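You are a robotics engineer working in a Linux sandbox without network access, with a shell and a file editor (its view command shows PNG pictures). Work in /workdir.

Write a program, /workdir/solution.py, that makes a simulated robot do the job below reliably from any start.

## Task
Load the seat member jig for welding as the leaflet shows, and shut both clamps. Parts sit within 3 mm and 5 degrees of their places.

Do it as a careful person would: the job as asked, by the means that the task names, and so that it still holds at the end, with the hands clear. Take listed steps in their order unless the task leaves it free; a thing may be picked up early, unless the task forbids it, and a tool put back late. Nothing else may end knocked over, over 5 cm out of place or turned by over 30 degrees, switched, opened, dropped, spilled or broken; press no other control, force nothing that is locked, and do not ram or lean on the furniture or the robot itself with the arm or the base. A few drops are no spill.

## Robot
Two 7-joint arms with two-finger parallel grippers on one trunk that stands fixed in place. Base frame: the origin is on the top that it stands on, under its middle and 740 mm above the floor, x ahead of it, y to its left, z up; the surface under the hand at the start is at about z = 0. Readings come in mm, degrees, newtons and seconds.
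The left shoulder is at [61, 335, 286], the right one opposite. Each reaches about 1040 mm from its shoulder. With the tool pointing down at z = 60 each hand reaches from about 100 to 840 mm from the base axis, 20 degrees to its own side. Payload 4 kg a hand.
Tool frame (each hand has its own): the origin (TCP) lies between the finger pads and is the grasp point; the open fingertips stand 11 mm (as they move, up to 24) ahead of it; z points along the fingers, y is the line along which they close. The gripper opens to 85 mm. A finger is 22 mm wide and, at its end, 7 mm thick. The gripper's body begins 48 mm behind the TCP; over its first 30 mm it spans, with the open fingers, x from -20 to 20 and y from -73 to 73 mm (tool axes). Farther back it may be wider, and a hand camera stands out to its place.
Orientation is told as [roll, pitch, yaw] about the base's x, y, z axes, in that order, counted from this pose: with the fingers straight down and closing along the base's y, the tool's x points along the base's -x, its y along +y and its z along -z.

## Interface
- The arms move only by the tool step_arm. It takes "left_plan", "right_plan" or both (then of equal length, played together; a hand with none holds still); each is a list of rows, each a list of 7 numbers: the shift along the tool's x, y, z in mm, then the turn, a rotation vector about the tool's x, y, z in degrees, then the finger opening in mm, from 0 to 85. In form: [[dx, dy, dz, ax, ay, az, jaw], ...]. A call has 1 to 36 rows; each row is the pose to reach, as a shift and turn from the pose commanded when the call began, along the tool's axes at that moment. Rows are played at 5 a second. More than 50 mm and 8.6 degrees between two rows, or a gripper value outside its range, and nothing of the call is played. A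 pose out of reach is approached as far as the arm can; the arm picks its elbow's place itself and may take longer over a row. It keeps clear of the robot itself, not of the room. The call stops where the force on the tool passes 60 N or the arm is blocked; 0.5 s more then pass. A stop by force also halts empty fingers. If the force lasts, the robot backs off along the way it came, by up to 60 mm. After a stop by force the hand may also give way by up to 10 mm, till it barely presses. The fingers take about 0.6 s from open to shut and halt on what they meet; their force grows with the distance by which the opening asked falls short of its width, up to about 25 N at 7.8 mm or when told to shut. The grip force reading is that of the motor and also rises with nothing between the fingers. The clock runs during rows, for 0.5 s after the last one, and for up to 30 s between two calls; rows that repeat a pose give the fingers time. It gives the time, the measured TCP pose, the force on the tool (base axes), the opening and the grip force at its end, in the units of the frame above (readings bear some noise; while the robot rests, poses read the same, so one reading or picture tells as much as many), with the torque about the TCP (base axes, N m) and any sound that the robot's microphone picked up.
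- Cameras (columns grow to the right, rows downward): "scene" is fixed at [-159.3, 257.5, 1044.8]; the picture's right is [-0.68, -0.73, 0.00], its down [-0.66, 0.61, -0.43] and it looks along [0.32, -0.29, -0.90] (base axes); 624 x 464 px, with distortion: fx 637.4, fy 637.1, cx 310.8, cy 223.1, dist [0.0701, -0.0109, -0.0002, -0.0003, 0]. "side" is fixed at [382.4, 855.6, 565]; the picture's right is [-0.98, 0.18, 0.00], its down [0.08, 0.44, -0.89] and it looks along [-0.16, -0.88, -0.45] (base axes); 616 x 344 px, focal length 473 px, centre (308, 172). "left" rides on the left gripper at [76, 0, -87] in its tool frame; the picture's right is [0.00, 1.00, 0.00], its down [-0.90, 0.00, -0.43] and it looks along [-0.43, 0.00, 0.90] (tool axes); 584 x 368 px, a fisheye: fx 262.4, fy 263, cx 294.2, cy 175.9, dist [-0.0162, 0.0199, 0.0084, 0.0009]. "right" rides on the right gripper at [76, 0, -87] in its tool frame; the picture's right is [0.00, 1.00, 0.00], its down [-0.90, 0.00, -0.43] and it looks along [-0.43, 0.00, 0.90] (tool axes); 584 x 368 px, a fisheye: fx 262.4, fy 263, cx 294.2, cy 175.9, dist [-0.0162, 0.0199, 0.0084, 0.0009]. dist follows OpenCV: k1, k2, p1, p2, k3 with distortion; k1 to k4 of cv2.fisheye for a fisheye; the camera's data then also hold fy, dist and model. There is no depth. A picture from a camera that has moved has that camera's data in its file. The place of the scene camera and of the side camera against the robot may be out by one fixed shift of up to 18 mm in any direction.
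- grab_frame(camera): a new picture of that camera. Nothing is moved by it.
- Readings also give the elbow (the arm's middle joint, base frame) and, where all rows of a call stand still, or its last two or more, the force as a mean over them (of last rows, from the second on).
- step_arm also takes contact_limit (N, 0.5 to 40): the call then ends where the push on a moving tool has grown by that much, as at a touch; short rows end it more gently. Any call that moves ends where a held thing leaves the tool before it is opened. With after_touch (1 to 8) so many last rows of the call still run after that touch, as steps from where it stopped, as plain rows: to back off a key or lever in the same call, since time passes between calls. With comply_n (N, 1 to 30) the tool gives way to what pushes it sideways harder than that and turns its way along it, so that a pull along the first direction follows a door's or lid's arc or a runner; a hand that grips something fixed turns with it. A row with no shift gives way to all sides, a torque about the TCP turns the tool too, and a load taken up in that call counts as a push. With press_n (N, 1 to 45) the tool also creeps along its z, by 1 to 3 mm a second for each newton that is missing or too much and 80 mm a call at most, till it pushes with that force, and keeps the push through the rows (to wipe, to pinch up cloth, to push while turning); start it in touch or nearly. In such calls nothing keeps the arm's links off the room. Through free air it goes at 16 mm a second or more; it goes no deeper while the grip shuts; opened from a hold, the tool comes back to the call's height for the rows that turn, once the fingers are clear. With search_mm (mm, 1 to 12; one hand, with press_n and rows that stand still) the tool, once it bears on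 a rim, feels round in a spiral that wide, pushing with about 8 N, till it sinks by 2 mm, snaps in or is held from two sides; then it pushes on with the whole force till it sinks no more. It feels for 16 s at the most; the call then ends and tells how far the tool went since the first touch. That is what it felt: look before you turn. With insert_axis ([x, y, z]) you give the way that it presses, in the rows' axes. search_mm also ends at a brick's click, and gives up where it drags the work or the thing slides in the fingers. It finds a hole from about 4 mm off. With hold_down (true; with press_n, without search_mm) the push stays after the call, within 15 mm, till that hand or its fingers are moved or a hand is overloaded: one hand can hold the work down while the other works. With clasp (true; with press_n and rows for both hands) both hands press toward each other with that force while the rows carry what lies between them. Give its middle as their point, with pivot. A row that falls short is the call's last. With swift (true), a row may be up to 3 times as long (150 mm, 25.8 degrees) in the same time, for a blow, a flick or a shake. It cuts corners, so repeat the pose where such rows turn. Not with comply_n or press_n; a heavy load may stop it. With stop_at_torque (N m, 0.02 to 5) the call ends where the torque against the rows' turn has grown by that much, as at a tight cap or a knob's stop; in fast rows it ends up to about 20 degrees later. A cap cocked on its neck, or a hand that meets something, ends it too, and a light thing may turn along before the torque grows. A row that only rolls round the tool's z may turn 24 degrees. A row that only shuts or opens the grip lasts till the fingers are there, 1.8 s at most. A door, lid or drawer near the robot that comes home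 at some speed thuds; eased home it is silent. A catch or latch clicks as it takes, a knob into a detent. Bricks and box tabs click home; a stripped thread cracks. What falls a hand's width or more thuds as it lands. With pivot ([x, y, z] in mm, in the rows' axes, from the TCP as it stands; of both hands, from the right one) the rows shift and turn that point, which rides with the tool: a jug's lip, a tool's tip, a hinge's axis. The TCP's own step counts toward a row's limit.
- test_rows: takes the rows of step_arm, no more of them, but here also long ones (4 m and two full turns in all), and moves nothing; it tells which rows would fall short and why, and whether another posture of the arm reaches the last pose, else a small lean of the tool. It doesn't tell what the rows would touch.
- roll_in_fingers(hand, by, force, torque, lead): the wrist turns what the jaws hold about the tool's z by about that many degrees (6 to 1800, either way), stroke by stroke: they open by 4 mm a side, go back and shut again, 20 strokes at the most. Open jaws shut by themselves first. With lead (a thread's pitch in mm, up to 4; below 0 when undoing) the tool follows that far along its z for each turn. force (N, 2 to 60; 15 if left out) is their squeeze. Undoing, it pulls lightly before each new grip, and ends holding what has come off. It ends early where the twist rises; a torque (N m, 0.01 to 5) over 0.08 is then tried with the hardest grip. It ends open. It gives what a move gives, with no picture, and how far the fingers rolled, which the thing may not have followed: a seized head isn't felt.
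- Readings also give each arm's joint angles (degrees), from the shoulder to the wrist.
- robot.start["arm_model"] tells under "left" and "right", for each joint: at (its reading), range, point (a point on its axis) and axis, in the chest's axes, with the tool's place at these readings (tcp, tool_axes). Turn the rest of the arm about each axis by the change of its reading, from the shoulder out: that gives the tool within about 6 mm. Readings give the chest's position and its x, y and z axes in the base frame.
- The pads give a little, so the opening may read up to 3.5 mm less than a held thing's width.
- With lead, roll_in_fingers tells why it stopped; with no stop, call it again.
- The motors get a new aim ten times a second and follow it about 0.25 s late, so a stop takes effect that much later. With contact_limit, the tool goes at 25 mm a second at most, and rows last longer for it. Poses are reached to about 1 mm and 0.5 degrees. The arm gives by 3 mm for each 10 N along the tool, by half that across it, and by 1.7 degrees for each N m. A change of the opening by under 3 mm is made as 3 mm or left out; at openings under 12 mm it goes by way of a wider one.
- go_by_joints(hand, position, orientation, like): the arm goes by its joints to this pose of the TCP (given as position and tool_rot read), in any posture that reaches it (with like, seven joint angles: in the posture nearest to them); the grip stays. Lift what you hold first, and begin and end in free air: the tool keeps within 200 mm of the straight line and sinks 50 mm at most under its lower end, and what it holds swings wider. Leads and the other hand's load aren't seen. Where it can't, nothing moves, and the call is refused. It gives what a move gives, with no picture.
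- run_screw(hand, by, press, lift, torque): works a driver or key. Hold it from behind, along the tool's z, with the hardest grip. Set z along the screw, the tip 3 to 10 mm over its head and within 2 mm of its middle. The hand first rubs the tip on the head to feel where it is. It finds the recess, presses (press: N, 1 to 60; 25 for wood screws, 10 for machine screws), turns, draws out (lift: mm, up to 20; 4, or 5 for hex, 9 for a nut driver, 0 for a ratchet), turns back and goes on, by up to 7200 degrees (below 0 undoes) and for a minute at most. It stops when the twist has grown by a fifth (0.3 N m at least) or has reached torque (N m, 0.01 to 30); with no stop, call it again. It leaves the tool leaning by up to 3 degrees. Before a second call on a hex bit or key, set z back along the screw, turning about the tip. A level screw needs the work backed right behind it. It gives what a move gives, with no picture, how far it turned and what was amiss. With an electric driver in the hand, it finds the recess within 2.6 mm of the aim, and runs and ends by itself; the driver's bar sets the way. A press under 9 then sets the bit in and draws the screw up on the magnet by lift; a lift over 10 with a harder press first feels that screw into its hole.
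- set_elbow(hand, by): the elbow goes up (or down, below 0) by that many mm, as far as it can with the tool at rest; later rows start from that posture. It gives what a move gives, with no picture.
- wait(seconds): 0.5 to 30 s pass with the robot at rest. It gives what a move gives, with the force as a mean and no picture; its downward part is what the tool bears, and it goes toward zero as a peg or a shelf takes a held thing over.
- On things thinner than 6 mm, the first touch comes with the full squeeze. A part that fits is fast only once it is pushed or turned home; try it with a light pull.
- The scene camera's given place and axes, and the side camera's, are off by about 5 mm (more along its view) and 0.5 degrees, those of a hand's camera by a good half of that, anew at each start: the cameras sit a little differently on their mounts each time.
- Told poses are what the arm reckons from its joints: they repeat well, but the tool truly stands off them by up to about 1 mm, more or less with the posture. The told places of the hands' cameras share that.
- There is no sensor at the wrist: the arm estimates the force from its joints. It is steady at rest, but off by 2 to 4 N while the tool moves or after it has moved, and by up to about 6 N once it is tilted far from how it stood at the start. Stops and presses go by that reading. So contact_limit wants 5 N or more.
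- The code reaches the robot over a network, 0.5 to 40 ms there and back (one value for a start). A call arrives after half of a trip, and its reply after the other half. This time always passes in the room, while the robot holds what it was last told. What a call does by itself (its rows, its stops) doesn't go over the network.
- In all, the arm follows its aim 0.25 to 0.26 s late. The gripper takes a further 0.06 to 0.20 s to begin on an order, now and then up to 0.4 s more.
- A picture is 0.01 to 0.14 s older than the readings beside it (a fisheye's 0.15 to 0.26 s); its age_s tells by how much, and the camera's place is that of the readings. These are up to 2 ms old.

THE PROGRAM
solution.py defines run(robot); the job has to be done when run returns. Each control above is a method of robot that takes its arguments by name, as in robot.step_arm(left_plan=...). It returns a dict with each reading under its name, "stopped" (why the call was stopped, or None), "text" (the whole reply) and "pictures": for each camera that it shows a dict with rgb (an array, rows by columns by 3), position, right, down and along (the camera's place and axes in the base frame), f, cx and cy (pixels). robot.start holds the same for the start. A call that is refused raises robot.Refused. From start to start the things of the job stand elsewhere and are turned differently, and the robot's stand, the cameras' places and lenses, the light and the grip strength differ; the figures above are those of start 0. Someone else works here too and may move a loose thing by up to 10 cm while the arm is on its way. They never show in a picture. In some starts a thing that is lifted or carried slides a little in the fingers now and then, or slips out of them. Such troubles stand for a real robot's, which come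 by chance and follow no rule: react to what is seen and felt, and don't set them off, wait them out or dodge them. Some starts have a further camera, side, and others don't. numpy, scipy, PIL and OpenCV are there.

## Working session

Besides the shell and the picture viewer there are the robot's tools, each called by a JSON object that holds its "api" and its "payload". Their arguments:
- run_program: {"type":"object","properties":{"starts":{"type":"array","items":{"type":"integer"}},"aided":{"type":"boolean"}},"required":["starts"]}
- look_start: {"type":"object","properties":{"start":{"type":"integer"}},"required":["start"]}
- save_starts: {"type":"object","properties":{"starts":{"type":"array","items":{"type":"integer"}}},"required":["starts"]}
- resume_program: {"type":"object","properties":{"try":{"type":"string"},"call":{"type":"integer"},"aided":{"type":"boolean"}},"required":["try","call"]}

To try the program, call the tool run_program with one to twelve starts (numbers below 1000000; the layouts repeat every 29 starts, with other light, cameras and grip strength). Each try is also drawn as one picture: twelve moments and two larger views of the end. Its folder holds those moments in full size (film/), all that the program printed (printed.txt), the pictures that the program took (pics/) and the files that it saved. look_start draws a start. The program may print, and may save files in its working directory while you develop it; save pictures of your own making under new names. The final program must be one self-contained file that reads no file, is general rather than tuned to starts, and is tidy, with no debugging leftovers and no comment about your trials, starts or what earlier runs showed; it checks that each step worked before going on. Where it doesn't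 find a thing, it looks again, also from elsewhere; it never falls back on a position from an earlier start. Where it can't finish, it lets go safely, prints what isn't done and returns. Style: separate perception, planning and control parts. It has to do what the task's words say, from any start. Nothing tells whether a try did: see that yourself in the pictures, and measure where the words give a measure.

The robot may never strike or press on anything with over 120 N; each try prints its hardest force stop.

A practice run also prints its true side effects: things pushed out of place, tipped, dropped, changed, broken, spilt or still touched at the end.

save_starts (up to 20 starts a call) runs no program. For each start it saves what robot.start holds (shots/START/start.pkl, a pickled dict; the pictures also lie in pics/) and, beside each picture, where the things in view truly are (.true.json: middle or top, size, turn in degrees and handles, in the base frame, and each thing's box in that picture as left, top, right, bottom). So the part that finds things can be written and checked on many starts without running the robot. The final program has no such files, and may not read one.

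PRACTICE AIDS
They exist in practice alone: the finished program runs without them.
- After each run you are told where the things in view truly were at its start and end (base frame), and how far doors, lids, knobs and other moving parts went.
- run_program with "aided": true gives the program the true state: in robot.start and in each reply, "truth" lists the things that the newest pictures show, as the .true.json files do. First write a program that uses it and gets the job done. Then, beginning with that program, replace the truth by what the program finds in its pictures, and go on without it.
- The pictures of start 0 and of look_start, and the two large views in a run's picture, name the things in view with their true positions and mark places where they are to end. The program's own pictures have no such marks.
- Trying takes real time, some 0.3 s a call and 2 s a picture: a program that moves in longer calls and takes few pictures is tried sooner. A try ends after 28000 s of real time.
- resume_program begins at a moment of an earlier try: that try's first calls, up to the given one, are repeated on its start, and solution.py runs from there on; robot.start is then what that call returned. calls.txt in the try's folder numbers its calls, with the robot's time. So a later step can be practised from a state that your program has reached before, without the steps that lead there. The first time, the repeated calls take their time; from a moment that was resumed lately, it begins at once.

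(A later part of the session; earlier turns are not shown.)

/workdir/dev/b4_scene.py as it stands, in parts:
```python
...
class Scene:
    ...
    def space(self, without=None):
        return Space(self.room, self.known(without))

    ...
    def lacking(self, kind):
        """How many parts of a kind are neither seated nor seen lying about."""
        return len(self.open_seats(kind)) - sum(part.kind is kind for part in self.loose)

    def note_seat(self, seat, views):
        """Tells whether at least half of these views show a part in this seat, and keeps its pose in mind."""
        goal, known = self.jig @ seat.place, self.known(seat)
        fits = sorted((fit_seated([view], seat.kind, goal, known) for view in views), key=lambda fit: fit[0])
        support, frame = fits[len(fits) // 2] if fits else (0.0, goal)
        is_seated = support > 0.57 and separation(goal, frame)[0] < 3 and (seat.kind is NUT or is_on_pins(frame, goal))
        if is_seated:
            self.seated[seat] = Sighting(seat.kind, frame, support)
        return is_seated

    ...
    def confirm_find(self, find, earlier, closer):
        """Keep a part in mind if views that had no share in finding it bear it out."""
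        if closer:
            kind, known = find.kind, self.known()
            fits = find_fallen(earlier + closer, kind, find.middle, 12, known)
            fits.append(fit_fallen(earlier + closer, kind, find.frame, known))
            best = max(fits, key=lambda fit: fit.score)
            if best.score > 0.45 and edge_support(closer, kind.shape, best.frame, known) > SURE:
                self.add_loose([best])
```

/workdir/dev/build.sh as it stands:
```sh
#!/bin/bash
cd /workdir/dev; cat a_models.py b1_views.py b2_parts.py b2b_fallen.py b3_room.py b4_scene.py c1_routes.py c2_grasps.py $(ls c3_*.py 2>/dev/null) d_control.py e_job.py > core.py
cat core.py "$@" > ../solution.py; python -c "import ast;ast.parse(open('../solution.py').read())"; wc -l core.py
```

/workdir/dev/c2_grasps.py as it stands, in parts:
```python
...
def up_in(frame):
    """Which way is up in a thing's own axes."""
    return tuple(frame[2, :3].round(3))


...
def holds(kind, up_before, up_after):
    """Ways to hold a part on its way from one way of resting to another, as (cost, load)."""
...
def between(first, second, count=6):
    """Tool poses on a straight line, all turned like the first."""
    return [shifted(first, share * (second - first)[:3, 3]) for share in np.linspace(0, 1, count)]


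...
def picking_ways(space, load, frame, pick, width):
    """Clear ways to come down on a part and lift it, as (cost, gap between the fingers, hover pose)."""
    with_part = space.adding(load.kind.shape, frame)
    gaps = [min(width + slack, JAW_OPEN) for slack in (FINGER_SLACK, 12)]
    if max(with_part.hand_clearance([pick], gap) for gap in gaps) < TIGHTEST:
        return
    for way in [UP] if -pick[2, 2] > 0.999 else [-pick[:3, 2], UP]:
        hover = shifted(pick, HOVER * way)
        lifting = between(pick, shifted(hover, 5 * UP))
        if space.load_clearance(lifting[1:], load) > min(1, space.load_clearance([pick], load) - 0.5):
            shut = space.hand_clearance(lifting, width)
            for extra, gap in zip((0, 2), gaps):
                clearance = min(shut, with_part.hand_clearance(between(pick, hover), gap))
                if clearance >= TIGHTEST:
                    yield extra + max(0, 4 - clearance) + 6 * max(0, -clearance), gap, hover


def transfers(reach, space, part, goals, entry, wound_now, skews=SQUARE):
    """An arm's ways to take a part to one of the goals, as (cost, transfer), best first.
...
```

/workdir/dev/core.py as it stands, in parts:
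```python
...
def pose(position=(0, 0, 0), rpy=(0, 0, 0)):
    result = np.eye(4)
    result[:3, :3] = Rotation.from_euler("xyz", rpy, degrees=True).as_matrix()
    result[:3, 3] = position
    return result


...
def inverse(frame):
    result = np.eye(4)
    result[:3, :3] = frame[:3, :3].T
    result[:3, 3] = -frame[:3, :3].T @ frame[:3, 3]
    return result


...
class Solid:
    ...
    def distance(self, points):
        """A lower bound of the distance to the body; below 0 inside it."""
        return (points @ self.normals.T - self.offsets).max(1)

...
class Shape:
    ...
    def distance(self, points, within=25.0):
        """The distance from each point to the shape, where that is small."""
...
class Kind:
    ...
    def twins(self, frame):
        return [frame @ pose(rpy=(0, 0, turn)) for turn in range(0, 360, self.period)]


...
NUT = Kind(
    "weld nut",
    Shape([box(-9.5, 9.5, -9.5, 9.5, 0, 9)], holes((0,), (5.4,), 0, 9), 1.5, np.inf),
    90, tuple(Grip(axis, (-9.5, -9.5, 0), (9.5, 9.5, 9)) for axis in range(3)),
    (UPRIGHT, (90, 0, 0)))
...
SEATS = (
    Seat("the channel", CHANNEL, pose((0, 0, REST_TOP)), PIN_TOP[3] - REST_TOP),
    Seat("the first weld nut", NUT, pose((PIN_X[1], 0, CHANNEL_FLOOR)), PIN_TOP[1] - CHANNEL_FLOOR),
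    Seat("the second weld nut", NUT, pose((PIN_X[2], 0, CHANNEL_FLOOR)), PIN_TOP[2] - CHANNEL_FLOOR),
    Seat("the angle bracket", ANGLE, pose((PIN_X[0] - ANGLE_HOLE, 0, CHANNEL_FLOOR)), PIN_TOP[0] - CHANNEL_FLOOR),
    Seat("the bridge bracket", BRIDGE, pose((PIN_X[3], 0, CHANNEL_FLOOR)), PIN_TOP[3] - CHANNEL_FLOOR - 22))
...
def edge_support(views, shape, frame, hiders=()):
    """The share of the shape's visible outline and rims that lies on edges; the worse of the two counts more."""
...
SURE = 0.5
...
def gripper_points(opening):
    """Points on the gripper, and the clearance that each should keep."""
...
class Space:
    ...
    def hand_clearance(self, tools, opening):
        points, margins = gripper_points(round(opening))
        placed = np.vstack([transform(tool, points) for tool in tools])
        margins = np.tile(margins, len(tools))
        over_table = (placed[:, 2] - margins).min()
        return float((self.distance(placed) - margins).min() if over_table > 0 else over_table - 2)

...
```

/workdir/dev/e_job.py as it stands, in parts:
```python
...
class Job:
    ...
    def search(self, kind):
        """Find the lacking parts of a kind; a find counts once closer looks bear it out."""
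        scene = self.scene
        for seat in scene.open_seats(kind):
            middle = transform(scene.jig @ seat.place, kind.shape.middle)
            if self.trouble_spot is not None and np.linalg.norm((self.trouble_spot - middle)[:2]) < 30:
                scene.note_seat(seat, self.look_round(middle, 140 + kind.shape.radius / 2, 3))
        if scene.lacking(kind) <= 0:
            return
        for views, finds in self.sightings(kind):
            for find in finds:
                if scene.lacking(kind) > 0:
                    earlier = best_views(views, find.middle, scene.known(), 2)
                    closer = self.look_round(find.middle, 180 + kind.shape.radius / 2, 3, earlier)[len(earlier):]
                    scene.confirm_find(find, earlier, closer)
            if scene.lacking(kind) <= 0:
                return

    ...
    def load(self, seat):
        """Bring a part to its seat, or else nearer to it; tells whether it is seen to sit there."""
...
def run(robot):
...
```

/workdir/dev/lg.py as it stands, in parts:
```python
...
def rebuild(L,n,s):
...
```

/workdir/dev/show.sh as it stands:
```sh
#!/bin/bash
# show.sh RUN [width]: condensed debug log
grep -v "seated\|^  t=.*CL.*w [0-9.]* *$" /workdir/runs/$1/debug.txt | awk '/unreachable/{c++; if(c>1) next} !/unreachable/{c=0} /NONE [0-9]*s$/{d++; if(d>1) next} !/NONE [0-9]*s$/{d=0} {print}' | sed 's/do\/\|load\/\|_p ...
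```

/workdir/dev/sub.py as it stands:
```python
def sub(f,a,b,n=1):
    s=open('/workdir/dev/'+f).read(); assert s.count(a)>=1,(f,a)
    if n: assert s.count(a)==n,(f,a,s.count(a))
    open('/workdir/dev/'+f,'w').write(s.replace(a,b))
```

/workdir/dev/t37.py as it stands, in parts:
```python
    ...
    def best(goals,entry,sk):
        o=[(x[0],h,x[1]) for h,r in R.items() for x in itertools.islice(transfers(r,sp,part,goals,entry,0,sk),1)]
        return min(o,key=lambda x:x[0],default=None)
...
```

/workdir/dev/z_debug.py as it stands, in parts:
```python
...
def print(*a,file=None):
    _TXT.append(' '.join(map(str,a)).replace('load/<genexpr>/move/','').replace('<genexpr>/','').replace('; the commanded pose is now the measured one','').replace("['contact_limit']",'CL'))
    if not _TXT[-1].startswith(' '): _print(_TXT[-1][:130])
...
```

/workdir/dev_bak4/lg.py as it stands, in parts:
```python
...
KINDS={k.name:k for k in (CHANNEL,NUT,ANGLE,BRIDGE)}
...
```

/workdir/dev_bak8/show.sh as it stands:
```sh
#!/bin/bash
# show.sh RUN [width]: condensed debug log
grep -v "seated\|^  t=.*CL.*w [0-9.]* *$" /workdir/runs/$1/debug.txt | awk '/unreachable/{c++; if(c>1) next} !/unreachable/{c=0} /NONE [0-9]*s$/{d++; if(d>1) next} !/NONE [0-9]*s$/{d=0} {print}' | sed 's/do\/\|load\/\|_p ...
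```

```bash
cd /workdir; head -60 runs/021_start102/debug.txt | cut -c1-220 | sed -n 10,50p
```

```text
  #16 seated channel 0.84 [ 0.   0.1  0.2 -0.   0.1  0.2] true-est [0.2 0.7 0.2] tilt 0
  approach weld nut entry 19 goal tilt 0 left axis 0 skew 0 gap 41.0 [ -0.  -0. 145.] [  0.   0. 135.] 1s
  #17 confirm weld nut [ 0.   0.4 -0.   0.   0.   1.8] 0.84
  t=119 do/take/line_to/_pl left CL [556.8 275.3  25.8] [ -0.1  -0.2 146.4] F [-0.4 -1.   0.5] w 40.3 
  #18 gripped weld nut [-0.   0.5  0.   0.  -0.  -0. ] true-est [ 0.5 -0.4  0.4] tilt 1 support 0.75
INJECTED drop of weld nut at [-33. -29. 125.]
  #[19, 20] finds [('weld ', 0, [-200.0, -169.0, 4.0], 0.68)] true {((-199.0, -169.0, 5.0), 0), ((-32.0, -26.0, 57.0), 0)}
  #19 seated weld nut 0.4 [-0.   0.   0.  -0.  -0.   1.3] true-est [ 21.6 -15.9  13.8] tilt 0
  #20 seated weld nut 0.28 [  0.    0.1  -0.   -0.    0.  -39.5] true-est [ 21.6 -15.9  13.8] tilt 0
  #19 seated weld nut 0.29 [  0.    0.1   0.   -0.    0.  -21.1] true-est [ -5.3 -42.8  13.8] tilt 0
  #20 seated weld nut 0.41 [ 0.1  0.1 -0.  -0.   0.  30. ] true-est [ -5.3 -42.8  13.8] tilt 0
  #[21, 22, 23] confirm_find ('weld ', 0, [-199.0, -169.0, 4.0], 0.85)
  approach weld nut entry 19 goal tilt 0 NONE 17s
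  approach weld nut entry 19 goal tilt 0 NONE 16s
  approach weld nut entry 0 goal tilt 0 left axis 1 skew -36 gap 48.53924268668099 [ 0.  6. 51.] [ 0.  6. 60.] 59s
  #24 confirm weld nut [ 1.2 -0.2 -0.   0.   0.  -2.2] 0.83
  t=200 do/load/rearrange/move/take/line_to/_pl left CL [413.5 152.8  27. ] [ 0.1  5.9 49.8] F [-0.6 -0.3  0.1] w 48.3 
  #25 gripped weld nut [ 0.2  0.9  0.  -0.  -0.1 36. ] true-est [ 0.7 -1.1  0.4] tilt 0 support 0.57
  #26 held weld nut change [-0.  -0.4 -0.4  0.1  0.1  0.1] support 0.75 true-est [-0.1 -1.2 -0. ] tilt 0
  t=212 do/load/rearrange/move/_dl/deliver/lower/line_to/_pl left CL [505.1 144.3  31.2] [ 0.   6.2 24.1] F [-0.4 -1.4 -0.9] w 26.2 
  t=214 do/load/rearrange/move/_dl/deliver/lower/line_to/_pl left CL [505.8 144.2  27.2] [ 0.1  6.1 24.2] F [-2.4  0.2  4. ] w 26.2 
  #[27, 28] finds [('weld ', 0, [-140.0, -241.0, 4.0], 0.73)] true {((-140.0, -241.0, 5.0), 0), ((-32.0, -26.0, 57.0), 0)}
  #[29, 30, 31] confirm_find ('weld ', 0, [-140.0, -240.0, 4.0], 0.81)
  #[27, 28, 32, 33, 34] finds [('weld ', 0, [-140.0, -240.0, 4.0], 0.79)] true {((-140.0, -241.0, 5.0), 0), ((-32.0, -26.0, 57.0), 0)}
  #32 seated weld nut 0.0 [  0.   0.   0.  -0.  -0. -40.] true-est [ 21.6 -15.9  13.8] tilt 0
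  #34 seated weld nut 0.0 [  0.   0.   0.  -0.  -0. -40.] true-est [ 21.6 -15.9  13.8] tilt 0
  #32 seated weld nut 0.0 [ -0.   -0.   -0.    0.    0.  -40.1] true-est [ -5.3 -42.8  13.8] tilt 0
  #34 seated weld nut 0.0 [  0.   0.   0.  -0.  -0. -40.] true-est [ -5.3 -42.8  13.8] tilt 0
  #[35, 36, 37] confirm_find ('weld ', 0, [-140.0, -240.0, 5.0], 0.87)
  approach weld nut entry 19 goal tilt 0 NONE 15s
  approach weld nut entry 19 goal tilt 0 NONE 14s
  approach weld nut entry 0 goal tilt 0 left axis 0 skew 45 gap 48.8700576850888 [ -0.   0. 104.] [ 0. -0. 90.] 39s
  #38 confirm weld nut [ 0.4 -0.2 -0.  -0.  -0.  -0.5] 0.91
  t=353 do/load/rearrange/move/take/line_to/_pl left CL [504.7 145.6  25.6] [  0.    0.  103.9] F [-1.  -0.2 -0.8] w 49.0 
  #39 gripped weld nut [-0.2 -0.  -0.  -0.  -0.  44.9] true-est [-0.7 -0.5  0.5] tilt 0 support 0.69
  #40 held weld nut change [-0.1  0.3 -0.6  0.  -0.  -0.1] support 0.78 true-est [-0.7 -0.8  0.1] tilt 0
  t=367 do/load/rearrange/move/_dl/deliver/lower/line_to/_pl left CL [422.1 174.1  29.9] [-0.2  0.1 45. ] F [-1.6  0.4 -0.4] w 27.0 
  t=368 do/load/rearrange/move/_dl/deliver/lower/line_to/_pl left CL [422.1 173.8  26.1] [-0.2  0.  45. ] F [-1.6  0.8  4.9] w 27.0 
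  #[41, 42] finds [('weld ', 0, [-181.0, -160.0, 4.0], 0.74)] true {((-32.0, -26.0, 57.0), 0), ((-181.0, -161.0, 5.0), 0)}
  #42 seated weld nut 0.47 [ 0.  -0.1 -0.  -0.   0.  21.3] true-est [ 21.6 -15.9  13.8] tilt 0
  #42 seated weld nut 0.38 [ 0.1 -0.1 -0.   0.   0.  22.1] true-est [ -5.3 -42.8  13.8] tilt 0
```

```bash
cd /workdir/dev; cat > t52.py <<'E'
from lg import *
L=pickle.load(open('/workdir/runs/021_start102/log.pkl','rb'))
for n in (16,17,18,19,20,21,23,24,27,29,32):
    l=L[n];J=inverse(l['jig']);print(n,l['tag'][-50:],[(k[:5],(J@f)[:3,3].round()) for k,f in l['loose']])
E
python t52.py
```

```text
Traceback (most recent call last):
  File "/workdir/dev/t52.py", line 2, in <module>
    L=pickle.load(open('/workdir/runs/021_start102/log.pkl','rb'))
                  ~~~~^^^^^^^^^^^^^^^^^^^^^^^^^^^^^^^^^^^^^^^^^^^
FileNotFoundError: [Errno 2] No such file or directory: '/workdir/runs/021_start102/log.pkl'
```

```bash
cd /workdir; ls runs/021_start102; head -1 runs/021_start102/debug.txt; grep -n "def on_table" -A6 dev_bak8/b4_scene.py; tail -5 runs/021_start102/debug.txt | cut -c1-200; df -h /workdir | tail -1
```

```text
calls.txt
debug.txt
film.png
printed.txt
solution.py
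  #11 loose: [('chann', 0, [58.0, -214.0, 8.0], 0.79), ('bridg', 0, [255.0, -116.0, 12.0], 0.83), ('angle', 0, [-65.0, -109.0, 21.0], 0.8), ('weld ', 0, [-11.0, -183.0, 4.0], 0.77), ('weld ', 0, [-200.0, -169.0, 4.0], 0.67)]
100:    def on_table(self, views, kind, centre, spread):
101-        """Forget the parts that are gone, and tell where others of this kind seem to lie on the table."""
102-        self.loose = [part for part in self.loose if not is_gone(views, part)]
103-        return find_parts(views, kind, kind.lies, centre, spread, self.known(), self.lacking(kind) + 1)
104-
105-    def confirm_find(self, find, earlier, closer):
106-        """Keep a part in mind if views that had no share in finding it bear it out."""
  #167 held weld nut change [ 0.   0.   0.3 -0.1  0.   0.1] support 0.83 true-est [-1.1 -1.   1. ] tilt 0
  t=1770 _lg/let_go/recover/set_down/_dl/deliver/lower/line_to/_pl left CL [433.1  72.5  31.8] [ 0.   0.2 15.2] F [-1.4  2.   0. ] w 27.0 
  t=1772 _lg/let_go/recover/set_down/_dl/deliver/lower/line_to/_pl left CL [433.7  73.1  26.2] [ 0.1  0.1 15.3] F [-0.9  2.1  2.9] w 27.0 
Not done: loading the first weld nut, loading the second weld nut, loading the angle bracket, loading the bridge bracket, shutting the red clamp, shutting the yellow clamp
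cpu 1347
/dev/vda        252G  3.4G   78G   5% /
```

```bash
cd /workdir/dev; cat > e4.py <<'E'
from sub import sub
sub('b4_scene.py','''    def note_seat(self, seat, views):''','''    def is_new(self, find):
        """Whether a find is none of the parts that are known already."""
        return all(np.linalg.norm(find.middle - part.middle) > 7 for part in (*self.loose, *self.seated.values()))

    def note_seat(self, seat, views):''')
sub('b4_scene.py','''            if best.score > 0.45 and edge_support(closer, kind.shape, best.frame, known) > SURE:''','''            if best.score > 0.45 and self.is_new(best) and edge_support(closer, kind.shape, best.frame, known) > SURE:''')
sub('e_job.py','''                if scene.lacking(kind) > 0:
                    earlier''','''                if scene.lacking(kind) > 0 and scene.is_new(find):
                    earlier''')
sub('c2_grasps.py','''                clearance = min(shut, with_part.hand_clearance(between(pick, hover), gap))
''','''                shutting = min(space.hand_clearance([pick], opening) for opening in np.linspace(gap, width, 4)[1:-1])
                clearance = min(shut, shutting, with_part.hand_clearance(between(pick, hover), gap))
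''')
E
cat sub.py; python e4.py; ./build.sh z_debug.py z_inject.py
```

```text
def sub(f,a,b,n=1):
    s=open('/workdir/dev/'+f).read(); assert s.count(a)>=1,(f,a)
    if n: assert s.count(a)==n,(f,a,s.count(a))
    open('/workdir/dev/'+f,'w').write(s.replace(a,b))
2476 core.py
```

{"api": "run_program", "payload": {"starts": [101,102,103,104,105,106,107,108,109,110,111,112], "aided": true}}

```text
start 101: the program ran to its end; ended at 1323 s after 679 calls; force stops 0; side effects: none; picture: runs/026_start101/film.png
truly, at the start (base frame, mm): pressed channel middle [121.0, -137.0, 8.0], turned -86.0 degrees; dark angle bracket middle [227.0, 182.0, 21.0], turned -44.0 degrees; gold bridge bracket middle [231.0, -390.0, 13.0], turned -124.0 degrees; large weld nut middle [88.0, 179.0, 5.0], turned 76.0 degrees; large weld nut middle [82.0, 122.0, 5.0], turned -90.0 degrees; red hold-down clamp middle [285.0, 110.0, 74.0], turned to 95.0 degrees (shut 0.0, open 95.0); leaflet middle [481.0, -77.0, 133.0], turned -93.0 degrees; yellow hold-down clamp middle [285.0, -309.0, 75.0], turned to 95.0 degrees (shut 0.0, open 95.0)
truly, at the end (base frame, mm): pressed channel middle [285.0, -100.0, 44.0], turned -90.0 degrees; dark angle bracket middle [285.0, -3.0, 60.0], turned -90.0 degrees; gold bridge bracket middle [284.0, -172.0, 51.0], turned -90.0 degrees; large weld nut middle [285.0, -64.0, 43.0], turned 180.0 degrees; large weld nut middle [284.0, -102.0, 43.0], turned 0.0 degrees; yellow hold-down clamp middle [285.0, -260.0, 102.0], turned to 0.2 degrees (shut 0.0, open 95.0); leaflet middle [481.0, -77.0, 133.0], turned -93.0 degrees; red hold-down clamp middle [285.0, 61.0, 103.0], turned to -0.0 degrees (shut 0.0, open 95.0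); leaflet middle [464.0, 540.0, 133.0], turned -90.0 degrees; copper crown middle [85.0, 440.0, 11.0], turned -90.0 degrees; red scrap tray middle [205.0, 390.0, 14.0], turned -90.0 degrees
truly, parts that move: red hold-down clamp turns from 0 (shut) to 95 (open) degrees: 95 at the start, -0 to 95 on the way, -0 at the end; yellow hold-down clamp turns from 0 (shut) to 95 (open) degrees: 95 at the start, 0.2 to 95 on the way, 0.2 at the end
INJECTED drop of channel at [  3. -62. 170.]
the right hand was stopped on its way: stopped in row 6 (right hand): the held thing left the tool
lifting the weld nut was stopped
INJECTED drop of bridge bracket at [122. -67. 240.]
the bridge bracket is no longer where it was
the left hand was stopped on its way: stopped in row 5 (left hand): the held thing left the tool
The jig is loaded and both clamps are shut.
cpu 642

start 102: the program ran to its end; ended at 744 s after 415 calls; force stops 0; side effects: none; picture: runs/026_start102/film.png
truly, at the start (base frame, mm): pressed channel middle [627.0, 303.0, 8.0], turned -46.0 degrees; dark angle bracket middle [467.0, 290.0, 21.0], turned -46.0 degrees; gold bridge bracket middle [697.0, 511.0, 13.0], turned -22.0 degrees; large weld nut middle [414.0, 153.0, 5.0], turned 175.0 degrees; large weld nut middle [556.0, 276.0, 5.0], turned 147.0 degrees; leaflet middle [302.0, 553.0, 133.0], turned 47.0 degrees; yellow hold-down clamp middle [583.0, 561.0, 75.0], turned to 95.0 degrees (shut 0.0, open 95.0); red hold-down clamp middle [287.0, 265.0, 74.0], turned to 95.0 degrees (shut 0.0, open 95.0); copper crown middle [194.0, -110.0, 11.0], turned 45.0 degrees; red scrap tray middle [145.0, 11.0, 14.0], turned 45.0 degrees
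truly, at the end (base frame, mm): pressed channel middle [435.0, 414.0, 44.0], turned 45.0 degrees; dark angle bracket middle [366.0, 344.0, 60.0], turned 45.0 degrees; gold bridge bracket middle [486.0, 464.0, 51.0], turned -135.0 degrees; large weld nut middle [437.0, 415.0, 43.0], turned -135.0 degrees; large weld nut middle [410.0, 388.0, 43.0], turned 135.0 degrees; yellow hold-down clamp middle [548.0, 526.0, 102.0], turned to 0.2 degrees (shut 0.0, open 95.0); leaflet middle [302.0, 553.0, 133.0], turned 47.0 degrees; red hold-down clamp middle [321.0, 300.0, 103.0], turned to 0.0 degrees (shut 0.0, open 95.0)
truly, parts that move: yellow hold-down clamp turns from 0 (shut) to 95 (open) degrees: 95 at the start, 0.2 to 95 on the way, 0.2 at the end; red hold-down clamp turns from 0 (shut) to 95 (open) degrees: 95 at the start, -0 to 95 on the way, 0 at the end
INJECTED drop of weld nut at [-33. -28. 125.]
the weld nut is no longer where it was
INJECTED drop of bridge bracket at [ 77. -79. 132.]
The jig is loaded and both clamps are shut.
cpu 204

start 103: the simulator could not run this start; take another

start 104: the program ran to its end; ended at 883 s after 463 calls; force stops 0; side effects: none; picture: runs/026_start104/film.png
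truly, at the start (base frame, mm): pressed channel middle [620.0, 317.0, 8.0], turned 28.0 degrees; dark angle bracket middle [444.0, 217.0, 21.0], turned -49.0 degrees; gold bridge bracket middle [697.0, 601.0, 13.0], turned -20.0 degrees; large weld nut middle [547.0, 148.0, 5.0], turned -26.0 degrees; large weld nut middle [300.0, 40.0, 5.0], turned 16.0 degrees; leaflet middle [331.0, 599.0, 133.0], turned 47.0 degrees; yellow hold-down clamp middle [583.0, 561.0, 75.0], turned to 95.0 degrees (shut 0.0, open 95.0); red hold-down clamp middle [287.0, 265.0, 74.0], turned to 95.0 degrees (shut 0.0, open 95.0); copper crown middle [194.0, -110.0, 11.0], turned 45.0 degrees; red scrap tray middle [145.0, 11.0, 14.0], turned 45.0 degrees; burnt pin middle [100.0, -196.0, 35.0], turned 45.0 degrees
truly, at the end (base frame, mm): pressed channel middle [435.0, 413.0, 44.0], turned 45.0 degrees; dark angle bracket middle [366.0, 344.0, 60.0], turned 45.0 degrees; gold bridge bracket middle [486.0, 464.0, 51.0], turned 45.0 degrees; large weld nut middle [437.0, 414.0, 43.0], turned -46.0 degrees; large weld nut middle [410.0, 388.0, 43.0], turned 45.0 degrees; yellow hold-down clamp middle [548.0, 526.0, 102.0], turned to 0.1 degrees (shut 0.0, open 95.0); leaflet middle [331.0, 599.0, 133.0], turned 47.0 degrees; red hold-down clamp middle [321.0, 300.0, 103.0], turned to -0.0 degrees (shut 0.0, open 95.0)
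truly, parts that move: yellow hold-down clamp turns from 0 (shut) to 95 (open) degrees: 95 at the start, 0.1 to 95 on the way, 0.1 at the end; red hold-down clamp turns from 0 (shut) to 95 (open) degrees: 95 at the start, -0 to 95 on the way, -0 at the end
INJECTED drop of weld nut at [-50. -53. 124.]
the weld nut has shifted too far in the fingers
INJECTED drop of angle bracket at [-113.  -83.  161.]
the bridge bracket is no longer where it was
The jig is loaded and both clamps are shut.
cpu 292

start 105: the simulator could not run this start; take another

start 106: the program ran to its end; ended at 760 s after 381 calls; force stops 0; side effects: none; picture: runs/026_start106/film.png
truly, at the start (base frame, mm): pressed channel middle [120.0, -47.0, 8.0], turned -95.0 degrees; dark angle bracket middle [332.0, 280.0, 21.0], turned 35.0 degrees; gold bridge bracket middle [191.0, -300.0, 13.0], turned 152.0 degrees; large weld nut middle [39.0, 205.0, 5.0], turned 21.0 degrees; large weld nut middle [45.0, 162.0, 5.0], turned 51.0 degrees; leaflet middle [481.0, -66.0, 133.0], turned -85.0 degrees; yellow hold-down clamp middle [285.0, -209.0, 75.0], turned to 95.0 degrees (shut 0.0, open 95.0); red hold-down clamp middle [285.0, 210.0, 74.0], turned to 95.0 degrees (shut 0.0, open 95.0); leaflet middle [464.0, 640.0, 133.0], turned -90.0 degrees
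truly, at the end (base frame, mm): pressed channel middle [285.0, 0.0, 44.0], turned -90.0 degrees; dark angle bracket middle [285.0, 98.0, 60.0], turned -90.0 degrees; gold bridge bracket middle [286.0, -72.0, 51.0], turned -90.0 degrees; large weld nut middle [285.0, -2.0, 43.0], turned 0.0 degrees; large weld nut middle [285.0, 35.0, 43.0], turned 0.0 degrees; yellow hold-down clamp middle [285.0, -160.0, 102.0], turned to -0.0 degrees (shut 0.0, open 95.0); leaflet middle [481.0, -66.0, 133.0], turned -85.0 degrees; red hold-down clamp middle [285.0, 161.0, 103.0], turned to 0.2 degrees (shut 0.0, open 95.0)
truly, parts that move: yellow hold-down clamp turns from 0 (shut) to 95 (open) degrees: 95 at the start, -0 to 95 on the way, -0 at the end; red hold-down clamp turns from 0 (shut) to 95 (open) degrees: 95 at the start, 0.2 to 95 on the way, 0.2 at the end
INJECTED drop of angle bracket at [-97. -83. 174.]
INJECTED drop of bridge bracket at [ 88. -53. 155.]
The jig is loaded and both clamps are shut.
cpu 230

start 107: the simulator could not run this start; take another

start 108: the simulator could not run this start; take another

start 109: the program ran to its end; ended at 959 s after 474 calls; force stops 0; side effects: none; picture: runs/026_start109/film.png
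truly, at the start (base frame, mm): pressed channel middle [648.0, 317.0, 8.0], turned 117.0 degrees; dark angle bracket middle [526.0, 121.0, 21.0], turned -134.0 degrees; gold bridge bracket middle [672.0, 579.0, 13.0], turned 174.0 degrees; large weld nut middle [245.0, 59.0, 5.0], turned 72.0 degrees; large weld nut middle [480.0, 226.0, 5.0], turned -88.0 degrees; leaflet middle [300.0, 562.0, 133.0], turned 50.0 degrees; yellow hold-down clamp middle [583.0, 561.0, 75.0], turned to 95.0 degrees (shut 0.0, open 95.0); red hold-down clamp middle [287.0, 265.0, 74.0], turned to 95.0 degrees (shut 0.0, open 95.0); copper crown middle [194.0, -110.0, 11.0], turned 45.0 degrees; red scrap tray middle [145.0, 11.0, 14.0], turned 45.0 degrees
truly, at the end (base frame, mm): pressed channel middle [435.0, 413.0, 44.0], turned 45.0 degrees; dark angle bracket middle [366.0, 345.0, 60.0], turned 45.0 degrees; gold bridge bracket middle [486.0, 464.0, 51.0], turned -135.0 degrees; large weld nut middle [410.0, 388.0, 43.0], turned 44.0 degrees; large weld nut middle [437.0, 415.0, 43.0], turned -135.0 degrees; yellow hold-down clamp middle [548.0, 526.0, 102.0], turned to 0.1 degrees (shut 0.0, open 95.0); leaflet middle [300.0, 562.0, 133.0], turned 50.0 degrees; red hold-down clamp middle [321.0, 300.0, 103.0], turned to 0.0 degrees (shut 0.0, open 95.0)
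truly, parts that move: yellow hold-down clamp turns from 0 (shut) to 95 (open) degrees: 95 at the start, 0.1 to 95 on the way, 0.1 at the end; red hold-down clamp turns from 0 (shut) to 95 (open) degrees: 95 at the start, 0 to 95 on the way, 0 at the end
the channel is no longer where it was
INJECTED drop of channel at [ -2. -42. 180.]
lifting the weld nut was stopped
the bridge bracket has left the fingers
The jig is loaded and both clamps are shut.
cpu 298

start 110: the program ran to its end; ended at 871 s after 419 calls; force stops 0; side effects: none; picture: runs/026_start110/film.png
truly, at the start (base frame, mm): pressed channel middle [573.0, 288.0, 8.0], turned -103.0 degrees; dark angle bracket middle [283.0, 137.0, 21.0], turned -51.0 degrees; gold bridge bracket middle [742.0, 473.0, 13.0], turned -12.0 degrees; large weld nut middle [418.0, 210.0, 5.0], turned -98.0 degrees; large weld nut middle [365.0, 53.0, 5.0], turned -67.0 degrees; leaflet middle [373.0, 636.0, 133.0], turned 48.0 degrees; red hold-down clamp middle [287.0, 265.0, 74.0], turned to 95.0 degrees (shut 0.0, open 95.0); yellow hold-down clamp middle [583.0, 561.0, 75.0], turned to 95.0 degrees (shut 0.0, open 95.0); red scrap tray middle [145.0, 11.0, 14.0], turned 45.0 degrees; copper crown middle [194.0, -110.0, 11.0], turned 45.0 degrees
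truly, at the end (base frame, mm): pressed channel middle [435.0, 414.0, 44.0], turned 45.0 degrees; dark angle bracket middle [366.0, 344.0, 60.0], turned 45.0 degrees; gold bridge bracket middle [486.0, 464.0, 51.0], turned 45.0 degrees; large weld nut middle [436.0, 414.0, 43.0], turned 135.0 degrees; large weld nut middle [410.0, 388.0, 43.0], turned -45.0 degrees; yellow hold-down clamp middle [548.0, 526.0, 102.0], turned to -0.0 degrees (shut 0.0, open 95.0); leaflet middle [373.0, 636.0, 133.0], turned 48.0 degrees; red hold-down clamp middle [321.0, 300.0, 103.0], turned to -0.0 degrees (shut 0.0, open 95.0)
truly, parts that move: red hold-down clamp turns from 0 (shut) to 95 (open) degrees: 95 at the start, -0 to 95 on the way, -0 at the end; yellow hold-down clamp turns from 0 (shut) to 95 (open) degrees: 95 at the start, -0 to 95 on the way, -0 at the end
the fingers didn't get hold of the channel
INJECTED drop of weld nut at [-71. -39. 123.]
INJECTED drop of angle bracket at [-93. -49. 158.]
The jig is loaded and both clamps are shut.
cpu 344

start 111: the program ran to its end; ended at 968 s after 396 calls; force stops 0; side effects: none; picture: runs/026_start111/film.png
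truly, at the start (base frame, mm): pressed channel middle [158.0, -102.0, 8.0], turned -93.0 degrees; dark angle bracket middle [76.0, 99.0, 21.0], turned 158.0 degrees; gold bridge bracket middle [192.0, -393.0, 13.0], turned -114.0 degrees; large weld nut middle [336.0, 190.0, 5.0], turned -123.0 degrees; large weld nut middle [198.0, 263.0, 5.0], turned -104.0 degrees; leaflet middle [492.0, -81.0, 133.0], turned -95.0 degrees; yellow hold-down clamp middle [285.0, -309.0, 75.0], turned to 95.0 degrees (shut 0.0, open 95.0); red hold-down clamp middle [285.0, 110.0, 74.0], turned to 95.0 degrees (shut 0.0, open 95.0)
truly, at the end (base frame, mm): pressed channel middle [172.0, -114.0, 16.0], turned -74.0 degrees; dark angle bracket middle [76.0, 99.0, 21.0], turned 158.0 degrees; gold bridge bracket middle [192.0, -393.0, 13.0], turned -114.0 degrees; large weld nut middle [336.0, 190.0, 5.0], turned -123.0 degrees; large weld nut middle [198.0, 263.0, 5.0], turned -104.0 degrees; yellow hold-down clamp middle [285.0, -309.0, 75.0], turned to 95.0 degrees (shut 0.0, open 95.0); leaflet middle [492.0, -81.0, 133.0], turned -95.0 degrees; white pin middle [91.0, 616.0, 35.0], turned -90.0 degrees; blue pin middle [91.0, 664.0, 35.0], turned -90.0 degrees; red hold-down clamp middle [285.0, 110.0, 74.0], turned to 95.0 degrees (shut 0.0, open 95.0); burnt pin middle [91.0, 568.0, 35.0], turned -90.0 degrees; thin green pin middle [91.0, 712.0, 35.0], turned -90.0 degrees; leaflet middle [464.0, 540.0, 133.0], turned -90.0 degrees; copper crown middle [85.0, 440.0, 11.0], turned -90.0 degrees
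truly, parts that move: yellow hold-down clamp turns from 0 (shut) to 95 (open) degrees: 95 at the start, 95 to 95 on the way, 95 at the end; red hold-down clamp turns from 0 (shut) to 95 (open) degrees: 95 at the start, 95 to 95 on the way, 95 at the end
the channel is no longer where it was
INJECTED drop of channel at [  1. -11. 175.]
the channel is nowhere to be seen
Not done: loading the channel, loading the first weld nut, loading the second weld nut, loading the angle bracket, loading the bri
cpu 539

start 112: the simulator could not run this start; take another
```

```bash
cd /workdir; ls runs | grep 026; ls runs/026_start103 runs/026_start111; dev/show.sh 026_start111 230 | head -50; free -m
```

```text
026_start101
026_start102
026_start103
026_start104
026_start105
026_start106
026_start107
026_start108
026_start109
026_start110
026_start111
026_start112
runs/026_start103:
pics
printed.txt
solution.py

runs/026_start111:
calls.txt
debug.txt
film
film.png
log.pkl
pics
printed.txt
solution.py
 #14 loose: [('chann', 0, [2.0, -127.0, 8.0], 0.75), ('bridg', 0, [293.0, -93.0, 12.0], 0.8), ('angle', 0, [-199.0, -209.0, 21.0], 0.72), ('weld ', 0, [-292.0, 49.0, 4.0], 0.65), ('weld ', 0, [-364.0, -88.0, 4.0], 0.71)]
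 approach channel entry 45 goal tilt 0 left axis 1 skew 0 gap 80.0 [ 0. -0. 87.] [ 0. -0. 90.] 3s
 #15 confirm channel [ 2.1 0.6 0. 0. 0. -1.2] 0.19
the channel is no longer where it was
 untangled left [-104.1 -24. -132. 69. -17.7 94.3 18.4] -> [49.7 18.7 0. 70.4 -0.2 90.8 0. ]
 #[16, 17] finds [('chann', 0, [20.0, -186.0, 8.0], 0.75)] true {((22.0, -185.0, 8.0), 0)}
 #[18, 19, 20] confirm_find ('chann', 0, [21.0, -185.0, 9.0], 0.73)
 approach channel entry 45 goal tilt 0 left axis 1 skew 0 gap 80.0 [ 0. -0. 85.] [ 0. -0. 90.] 2s
 #21 confirm channel [-0. 0.5 0. -0. 0. -0.1] 0.9
 #22 gripped channel [ 0.1 0.4 0.1 -0. -0. 0. ] true-est [-0.9 -1.5 -0.8] tilt 0 support 0.86
INJECTED drop of channel at [ 1. -11. 175.]
 #[26, 27] finds [] true {((15.0, -112.0, 16.0), 163)}
 #[26, 27, 28, 29, 30] finds [] true {((15.0, -112.0, 16.0), 163)}
 untangled left [48.1 19.1 -2.9 69.6 1. 91.5 -0.6] -> [51.3 18.8 2.2 70.1 -0.6 91.2 1.1]
 #[31, 32, 33, 34, 35] finds [] true {((15.0, -112.0, 16.0), 163)}
 #[36, 37, 38, 39] finds [] true {((15.0, -112.0, 16.0), 163)}
 #[40, 41, 42, 43] finds [] true {((15.0, -112.0, 16.0), 163)}
 #[44, 45, 46, 47] finds [] true {((15.0, -112.0, 16.0), 163)}
 untangled right [ 54. 22.6 48.7 71.1 -16.6 93.6 15.1] -> [23.8 18.8 0.2 70.1 0. 91.1 0.1]
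 #[48, 49, 50, 51] finds [] true {((15.0, -112.0, 16.0), 163)}
 #[55, 56] finds [] true {((15.0, -112.0, 16.0), 163)}
 #[55, 56, 57, 58, 59] finds [] true {((15.0, -112.0, 16.0), 163)}
 untangled left [ 87.1 -31.7 106. 72.3 30.4 97. -24.8] -> [-46.1 18.6 6.2 70.6 -2.1 90.8 2. ]
 #[60, 61, 62, 63, 64] finds [] true {((15.0, -112.0, 16.0), 163)}
 #[65, 66, 67, 68] finds [] true {((15.0, -112.0, 16.0), 163)}
 #[69, 70, 71, 72] finds [] true {((15.0, -112.0, 16.0), 163)}
 #[73, 74, 75, 76] finds [] true {((15.0, -112.0, 16.0), 163)}
 untangled right [ 53.4 22.2 47.6 71.2 -15.9 93.4 14.9] -> [23.4 18.8 -0.1 70.2 0. 91. 0.1]
 #[77, 78, 79, 80] finds [] true {((15.0, -112.0, 16.0), 163)}
the channel is nowhere to be seen
 Traceback (most recent call last):
 File "solution.py", line 2472, in run
 job.do()
 ~~~~~~^^
 File "solution.py", line 2439, in do
 insist(f"loading {seat.name}", 12, self.load, seat)
 ~~~~~~^^^^^^^^^^^^^^^^^^^^^^^^^^^^^^^^^^^^^^^^^^^^^
 File "solution.py", line 2462, in insist
 if step(*arguments):
 ~~~~^^^^^^^^^^^^
 File "solution.py", line 2360, in load
 raise Impasse(f"{seat.name} is nowhere to be seen")
<run_path>.Impasse: the channel is nowhere to be seen

Not done: loading the channel, loading the first weld nut, loading the second weld nut, loading the angle bracket, loading the bridge bracket, shutting the red clamp, shutting the yellow clamp
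cpu 539
               total        used        free      shared  buff/cache   available
Mem:            3984         373        3450          13         389        3610
Swap:              0           0           0
```

```bash
cd /workdir; cat runs/026_start103/printed.txt; ls runs/026_start103/pics | wc -l; ls -la runs/026_start10[3578] runs/026_start112 | head -40; cat dev/crop.py; python dev/lg.py 026_start111 1 26 27 28 29 30 33
```

```text
INJECTED drop of weld nut at [-24. -30. 129.]
the weld nut is no longer where it was
108
runs/026_start103:
total 168
drwxr-xr-x   4 agent agent   4096 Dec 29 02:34 .
drwxr-xr-x 115 agent agent   4096 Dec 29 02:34 ..
drwxr-xr-x   2 agent agent  20480 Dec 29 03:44 .link
drwxr-xr-x   2 agent agent   4096 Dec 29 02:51 pics
-rw-r--r--   1 agent agent     85 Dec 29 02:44 printed.txt
-rw-r--r--   1 agent agent 128937 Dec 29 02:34 solution.py

runs/026_start105:
total 156
drwxr-xr-x   4 agent agent   4096 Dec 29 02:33 .
drwxr-xr-x 115 agent agent   4096 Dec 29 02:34 ..
drwxr-xr-x   2 agent agent  12288 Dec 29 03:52 .link
drwxr-xr-x   2 agent agent   4096 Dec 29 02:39 pics
-rw-r--r--   1 agent agent     97 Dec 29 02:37 printed.txt
-rw-r--r--   1 agent agent 128937 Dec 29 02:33 solution.py

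runs/026_start107:
total 192
drwxr-xr-x   4 agent agent   4096 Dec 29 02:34 .
drwxr-xr-x 115 agent agent   4096 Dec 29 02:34 ..
drwxr-xr-x   2 agent agent  36864 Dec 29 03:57 .link
drwxr-xr-x   2 agent agent  12288 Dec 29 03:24 pics
-rw-r--r--   1 agent agent    254 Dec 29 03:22 printed.txt
-rw-r--r--   1 agent agent 128937 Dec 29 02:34 solution.py

runs/026_start108:
total 156
drwxr-xr-x   4 agent agent   4096 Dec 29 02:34 .
drwxr-xr-x 115 agent agent   4096 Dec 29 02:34 ..
drwxr-xr-x   2 agent agent  12288 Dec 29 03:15 .link
drwxr-xr-x   2 agent agent   4096 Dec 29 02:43 pics
-rw-r--r--   1 agent agent     46 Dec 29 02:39 printed.txt
-rw-r--r--   1 agent agent 128937 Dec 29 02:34 solution.py

runs/026_start112:
total 156
drwxr-xr-x   4 agent agent   4096 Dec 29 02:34 .
drwxr-xr-x 115 agent agent   4096 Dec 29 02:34 ..
import sys;sys.path.insert(0,'/workdir/dev')
from lg import *
# usage: crop.py ZOOM HALF RUN:n,n,n ...
z=float(sys.argv[1]);h=int(sys.argv[2]);ims=[]
for a in sys.argv[3:]:
    run,ns=a.split(':');L=getlog(run)
    for n in map(int,ns.split(',')):
        l=L[n];v=mkview(l);th=[]
        if 'seen' in l: th.append((KIND[l['kind']].shape,l['seen']))
        if 'held1' in l: th.append((KIND[l['kind']].shape,l['tool']@l['held1']))
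        c=transform(th[0][1],th[0][0].middle) if th else transform(l['tool'],(0,0,30))
        ims.append(draw(v,th,z,(c,h,h),text=f"{run[-3:]} #{n}"))
cv2.imwrite('/workdir/pics/a.png',tile(ims,max(1,int(1700/(2*h)))))
```

View /workdir/pics/a.png

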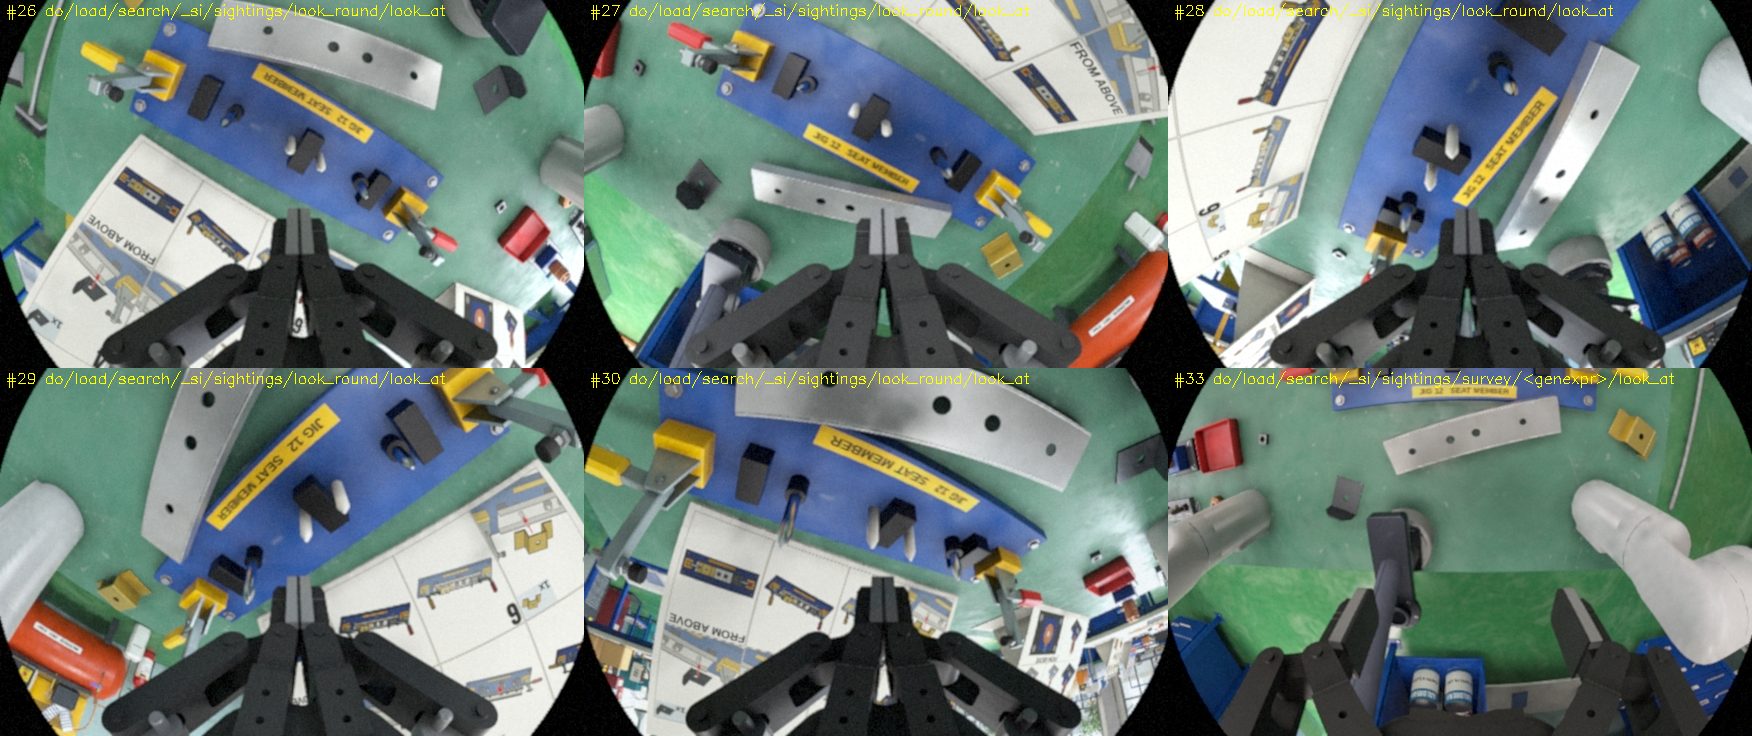

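```bash
cd /workdir; for s in 103 105 107 108 112; do echo == $s; ls -t --time-style=full-iso -l runs/026_start$s/.link | head -4 | tail -3; ls runs/026_start$s/pics | sort -n | tail -2; done; for s in 101 102 104 106 109 110 111; do ls --time-style=full-iso -l runs/026_start$s/debug.txt; done
```

```text
== 103
-rw-r--r-- 1 agent agent 1063 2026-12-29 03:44:34.530467201 +0000 call250
-rw-r--r-- 1 agent agent   66 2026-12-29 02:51:27.049081199 +0000 call249
-rw-r--r-- 1 agent agent   57 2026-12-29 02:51:26.298322972 +0000 call248
285_right.json
285_right.png
== 105
-rw-r--r-- 1 agent agent  134 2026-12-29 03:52:49.571882492 +0000 call134
-rw-r--r-- 1 agent agent   65 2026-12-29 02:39:15.348463576 +0000 call133
-rw-r--r-- 1 agent agent   57 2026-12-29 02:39:14.667948369 +0000 call132
159_left.json
159_left.png
== 107
-rw-r--r-- 1 agent agent  479 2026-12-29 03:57:15.095338769 +0000 call686
-rw-r--r-- 1 agent agent   65 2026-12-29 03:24:58.779720699 +0000 call685
-rw-r--r-- 1 agent agent   57 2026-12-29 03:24:58.158468325 +0000 call684
738_left.json
738_left.png
== 108
-rw-r--r-- 1 agent agent 1192 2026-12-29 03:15:12.188787747 +0000 call175
-rw-r--r-- 1 agent agent   65 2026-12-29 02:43:24.992770895 +0000 call174
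-rw-r--r-- 1 agent agent   57 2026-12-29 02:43:23.987175516 +0000 call173
206_left.json
206_left.png
== 112
-rw-r--r-- 1 agent agent  135 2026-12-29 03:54:56.313797665 +0000 call193
-rw-r--r-- 1 agent agent 1515 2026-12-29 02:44:53.141101504 +0000 call192
-rw-r--r-- 1 agent agent   66 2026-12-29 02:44:45.913904595 +0000 call191
222_right.json
222_right.png
-rw-r--r-- 1 agent agent 22410 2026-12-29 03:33:56.613947108 +0000 runs/026_start101/debug.txt
-rw-r--r-- 1 agent agent 10560 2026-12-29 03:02:12.764415680 +0000 runs/026_start102/debug.txt
-rw-r--r-- 1 agent agent 12520 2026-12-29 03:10:52.401053263 +0000 runs/026_start104/debug.txt
-rw-r--r-- 1 agent agent 11055 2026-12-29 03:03:46.968438870 +0000 runs/026_start106/debug.txt
-rw-r--r-- 1 agent agent 13050 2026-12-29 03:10:25.442284800 +0000 runs/026_start109/debug.txt
-rw-r--r-- 1 agent agent 11198 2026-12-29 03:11:49.676781319 +0000 runs/026_start110/debug.txt
-rw-r--r-- 1 agent agent 3720 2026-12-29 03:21:13.381593372 +0000 runs/026_start111/debug.txt
```

```bash
cd /workdir/dev; cat > t53.py <<'E'
from lg import *
L=pickle.load(open('/workdir/runs/026_start102/log.pkl','rb'))
n=[i for i,l in enumerate(L) if l['seated'] and len(l['seated'])==2][0]
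sc,R=rebuild(L,n,102)
for k in KINDS:
    for la in k.lies:
        print(k.name,la,[len(holds(k,up_in(pose(rpy=la)),up_in(pose(rpy=lb)))) for lb in k.lies+k.tumbles])
print(len(gripper_points(41)[0]))
part=[p for p in sc.loose if p.kind is NUT][0];sp=sc.space(part);sp.distance(np.zeros((1,3)))
import cProfile,pstats
seat=SEATS[1]
t=time.process_time()
cProfile.run("r=next(transfers(R['left'],sp,part,NUT.twins(sc.jig@seat.place),seat.entry,0.),None)",'/tmp/p')
print(r,time.process_time()-t);pstats.Stats('/tmp/p').sort_stats('cumtime').print_stats(14)
E
python t53.py | cut -c1-150
```

```text
channel (0, 0, 0) [1152, 0, 0, 0]
channel (180, 0, 0) [0, 1152, 0, 0]
channel (90, 0, 0) [0, 0, 0, 0]
channel (-90, 0, 0) [0, 0, 0, 0]
bridge bracket (0, 0, 0) [1140, 0, 110, 262, 262]
bridge bracket (180, 0, 0) [0, 946, 114, 48, 48]
bridge bracket (90, 0, 0) [100, 104, 570, 0, 0]
angle bracket (0, 0, 0) [898, 20, 102, 102, 0, 216, 192]
angle bracket (0, 90, 0) [20, 516, 0, 0, 34, 258, 0]
angle bracket (90, 0, 0) [100, 0, 570, 0, 0, 0, 0]
angle bracket (-90, 0, 0) [100, 0, 0, 570, 0, 0, 0]
angle bracket (0, -144.5, 0) [0, 34, 74, 74, 540, 0, 54]
weld nut (0, 0, 0) [280, 6]
weld nut (90, 0, 0) [6, 866]
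1012
None 14.750476604000001
Tue Dec 29 03:58:57 2026    /tmp/p

         5410862 function calls (5407622 primitive calls) in 14.954 seconds

   Ordered by: cumulative time
   List reduced from 197 to 14 due to restriction <14>

   ncalls  tottime  percall  cumtime  percall filename:lineno(function)
        1    0.000    0.000   14.954   14.954 {built-in method builtins.exec}
        1    0.000    0.000   14.954   14.954 <string>:1(<module>)
    281/1    0.000    0.000   14.953   14.953 {built-in method builtins.next}
        1    0.010    0.010   14.953   14.953 <string>:1534(transfers)
     6066    0.177    0.000   12.574    0.002 <string>:1282(distance)
     4292    0.072    0.000   11.633    0.003 <string>:1288(hand_clearance)
    50314    4.920    0.000    9.269    0.000 <string>:187(distance)
4119/1159    0.006    0.000    7.197    0.006 {built-in method builtins.min}
      929    0.004    0.000    7.194    0.008 <string>:1555(<genexpr>)
      193    0.017    0.000    7.192    0.037 <string>:1504(placings)
      931    0.019    0.000    6.716    0.007 <string>:1516(picking_ways)
      672    0.013    0.000    5.745    0.009 <string>:1491(placing_clearance)
```

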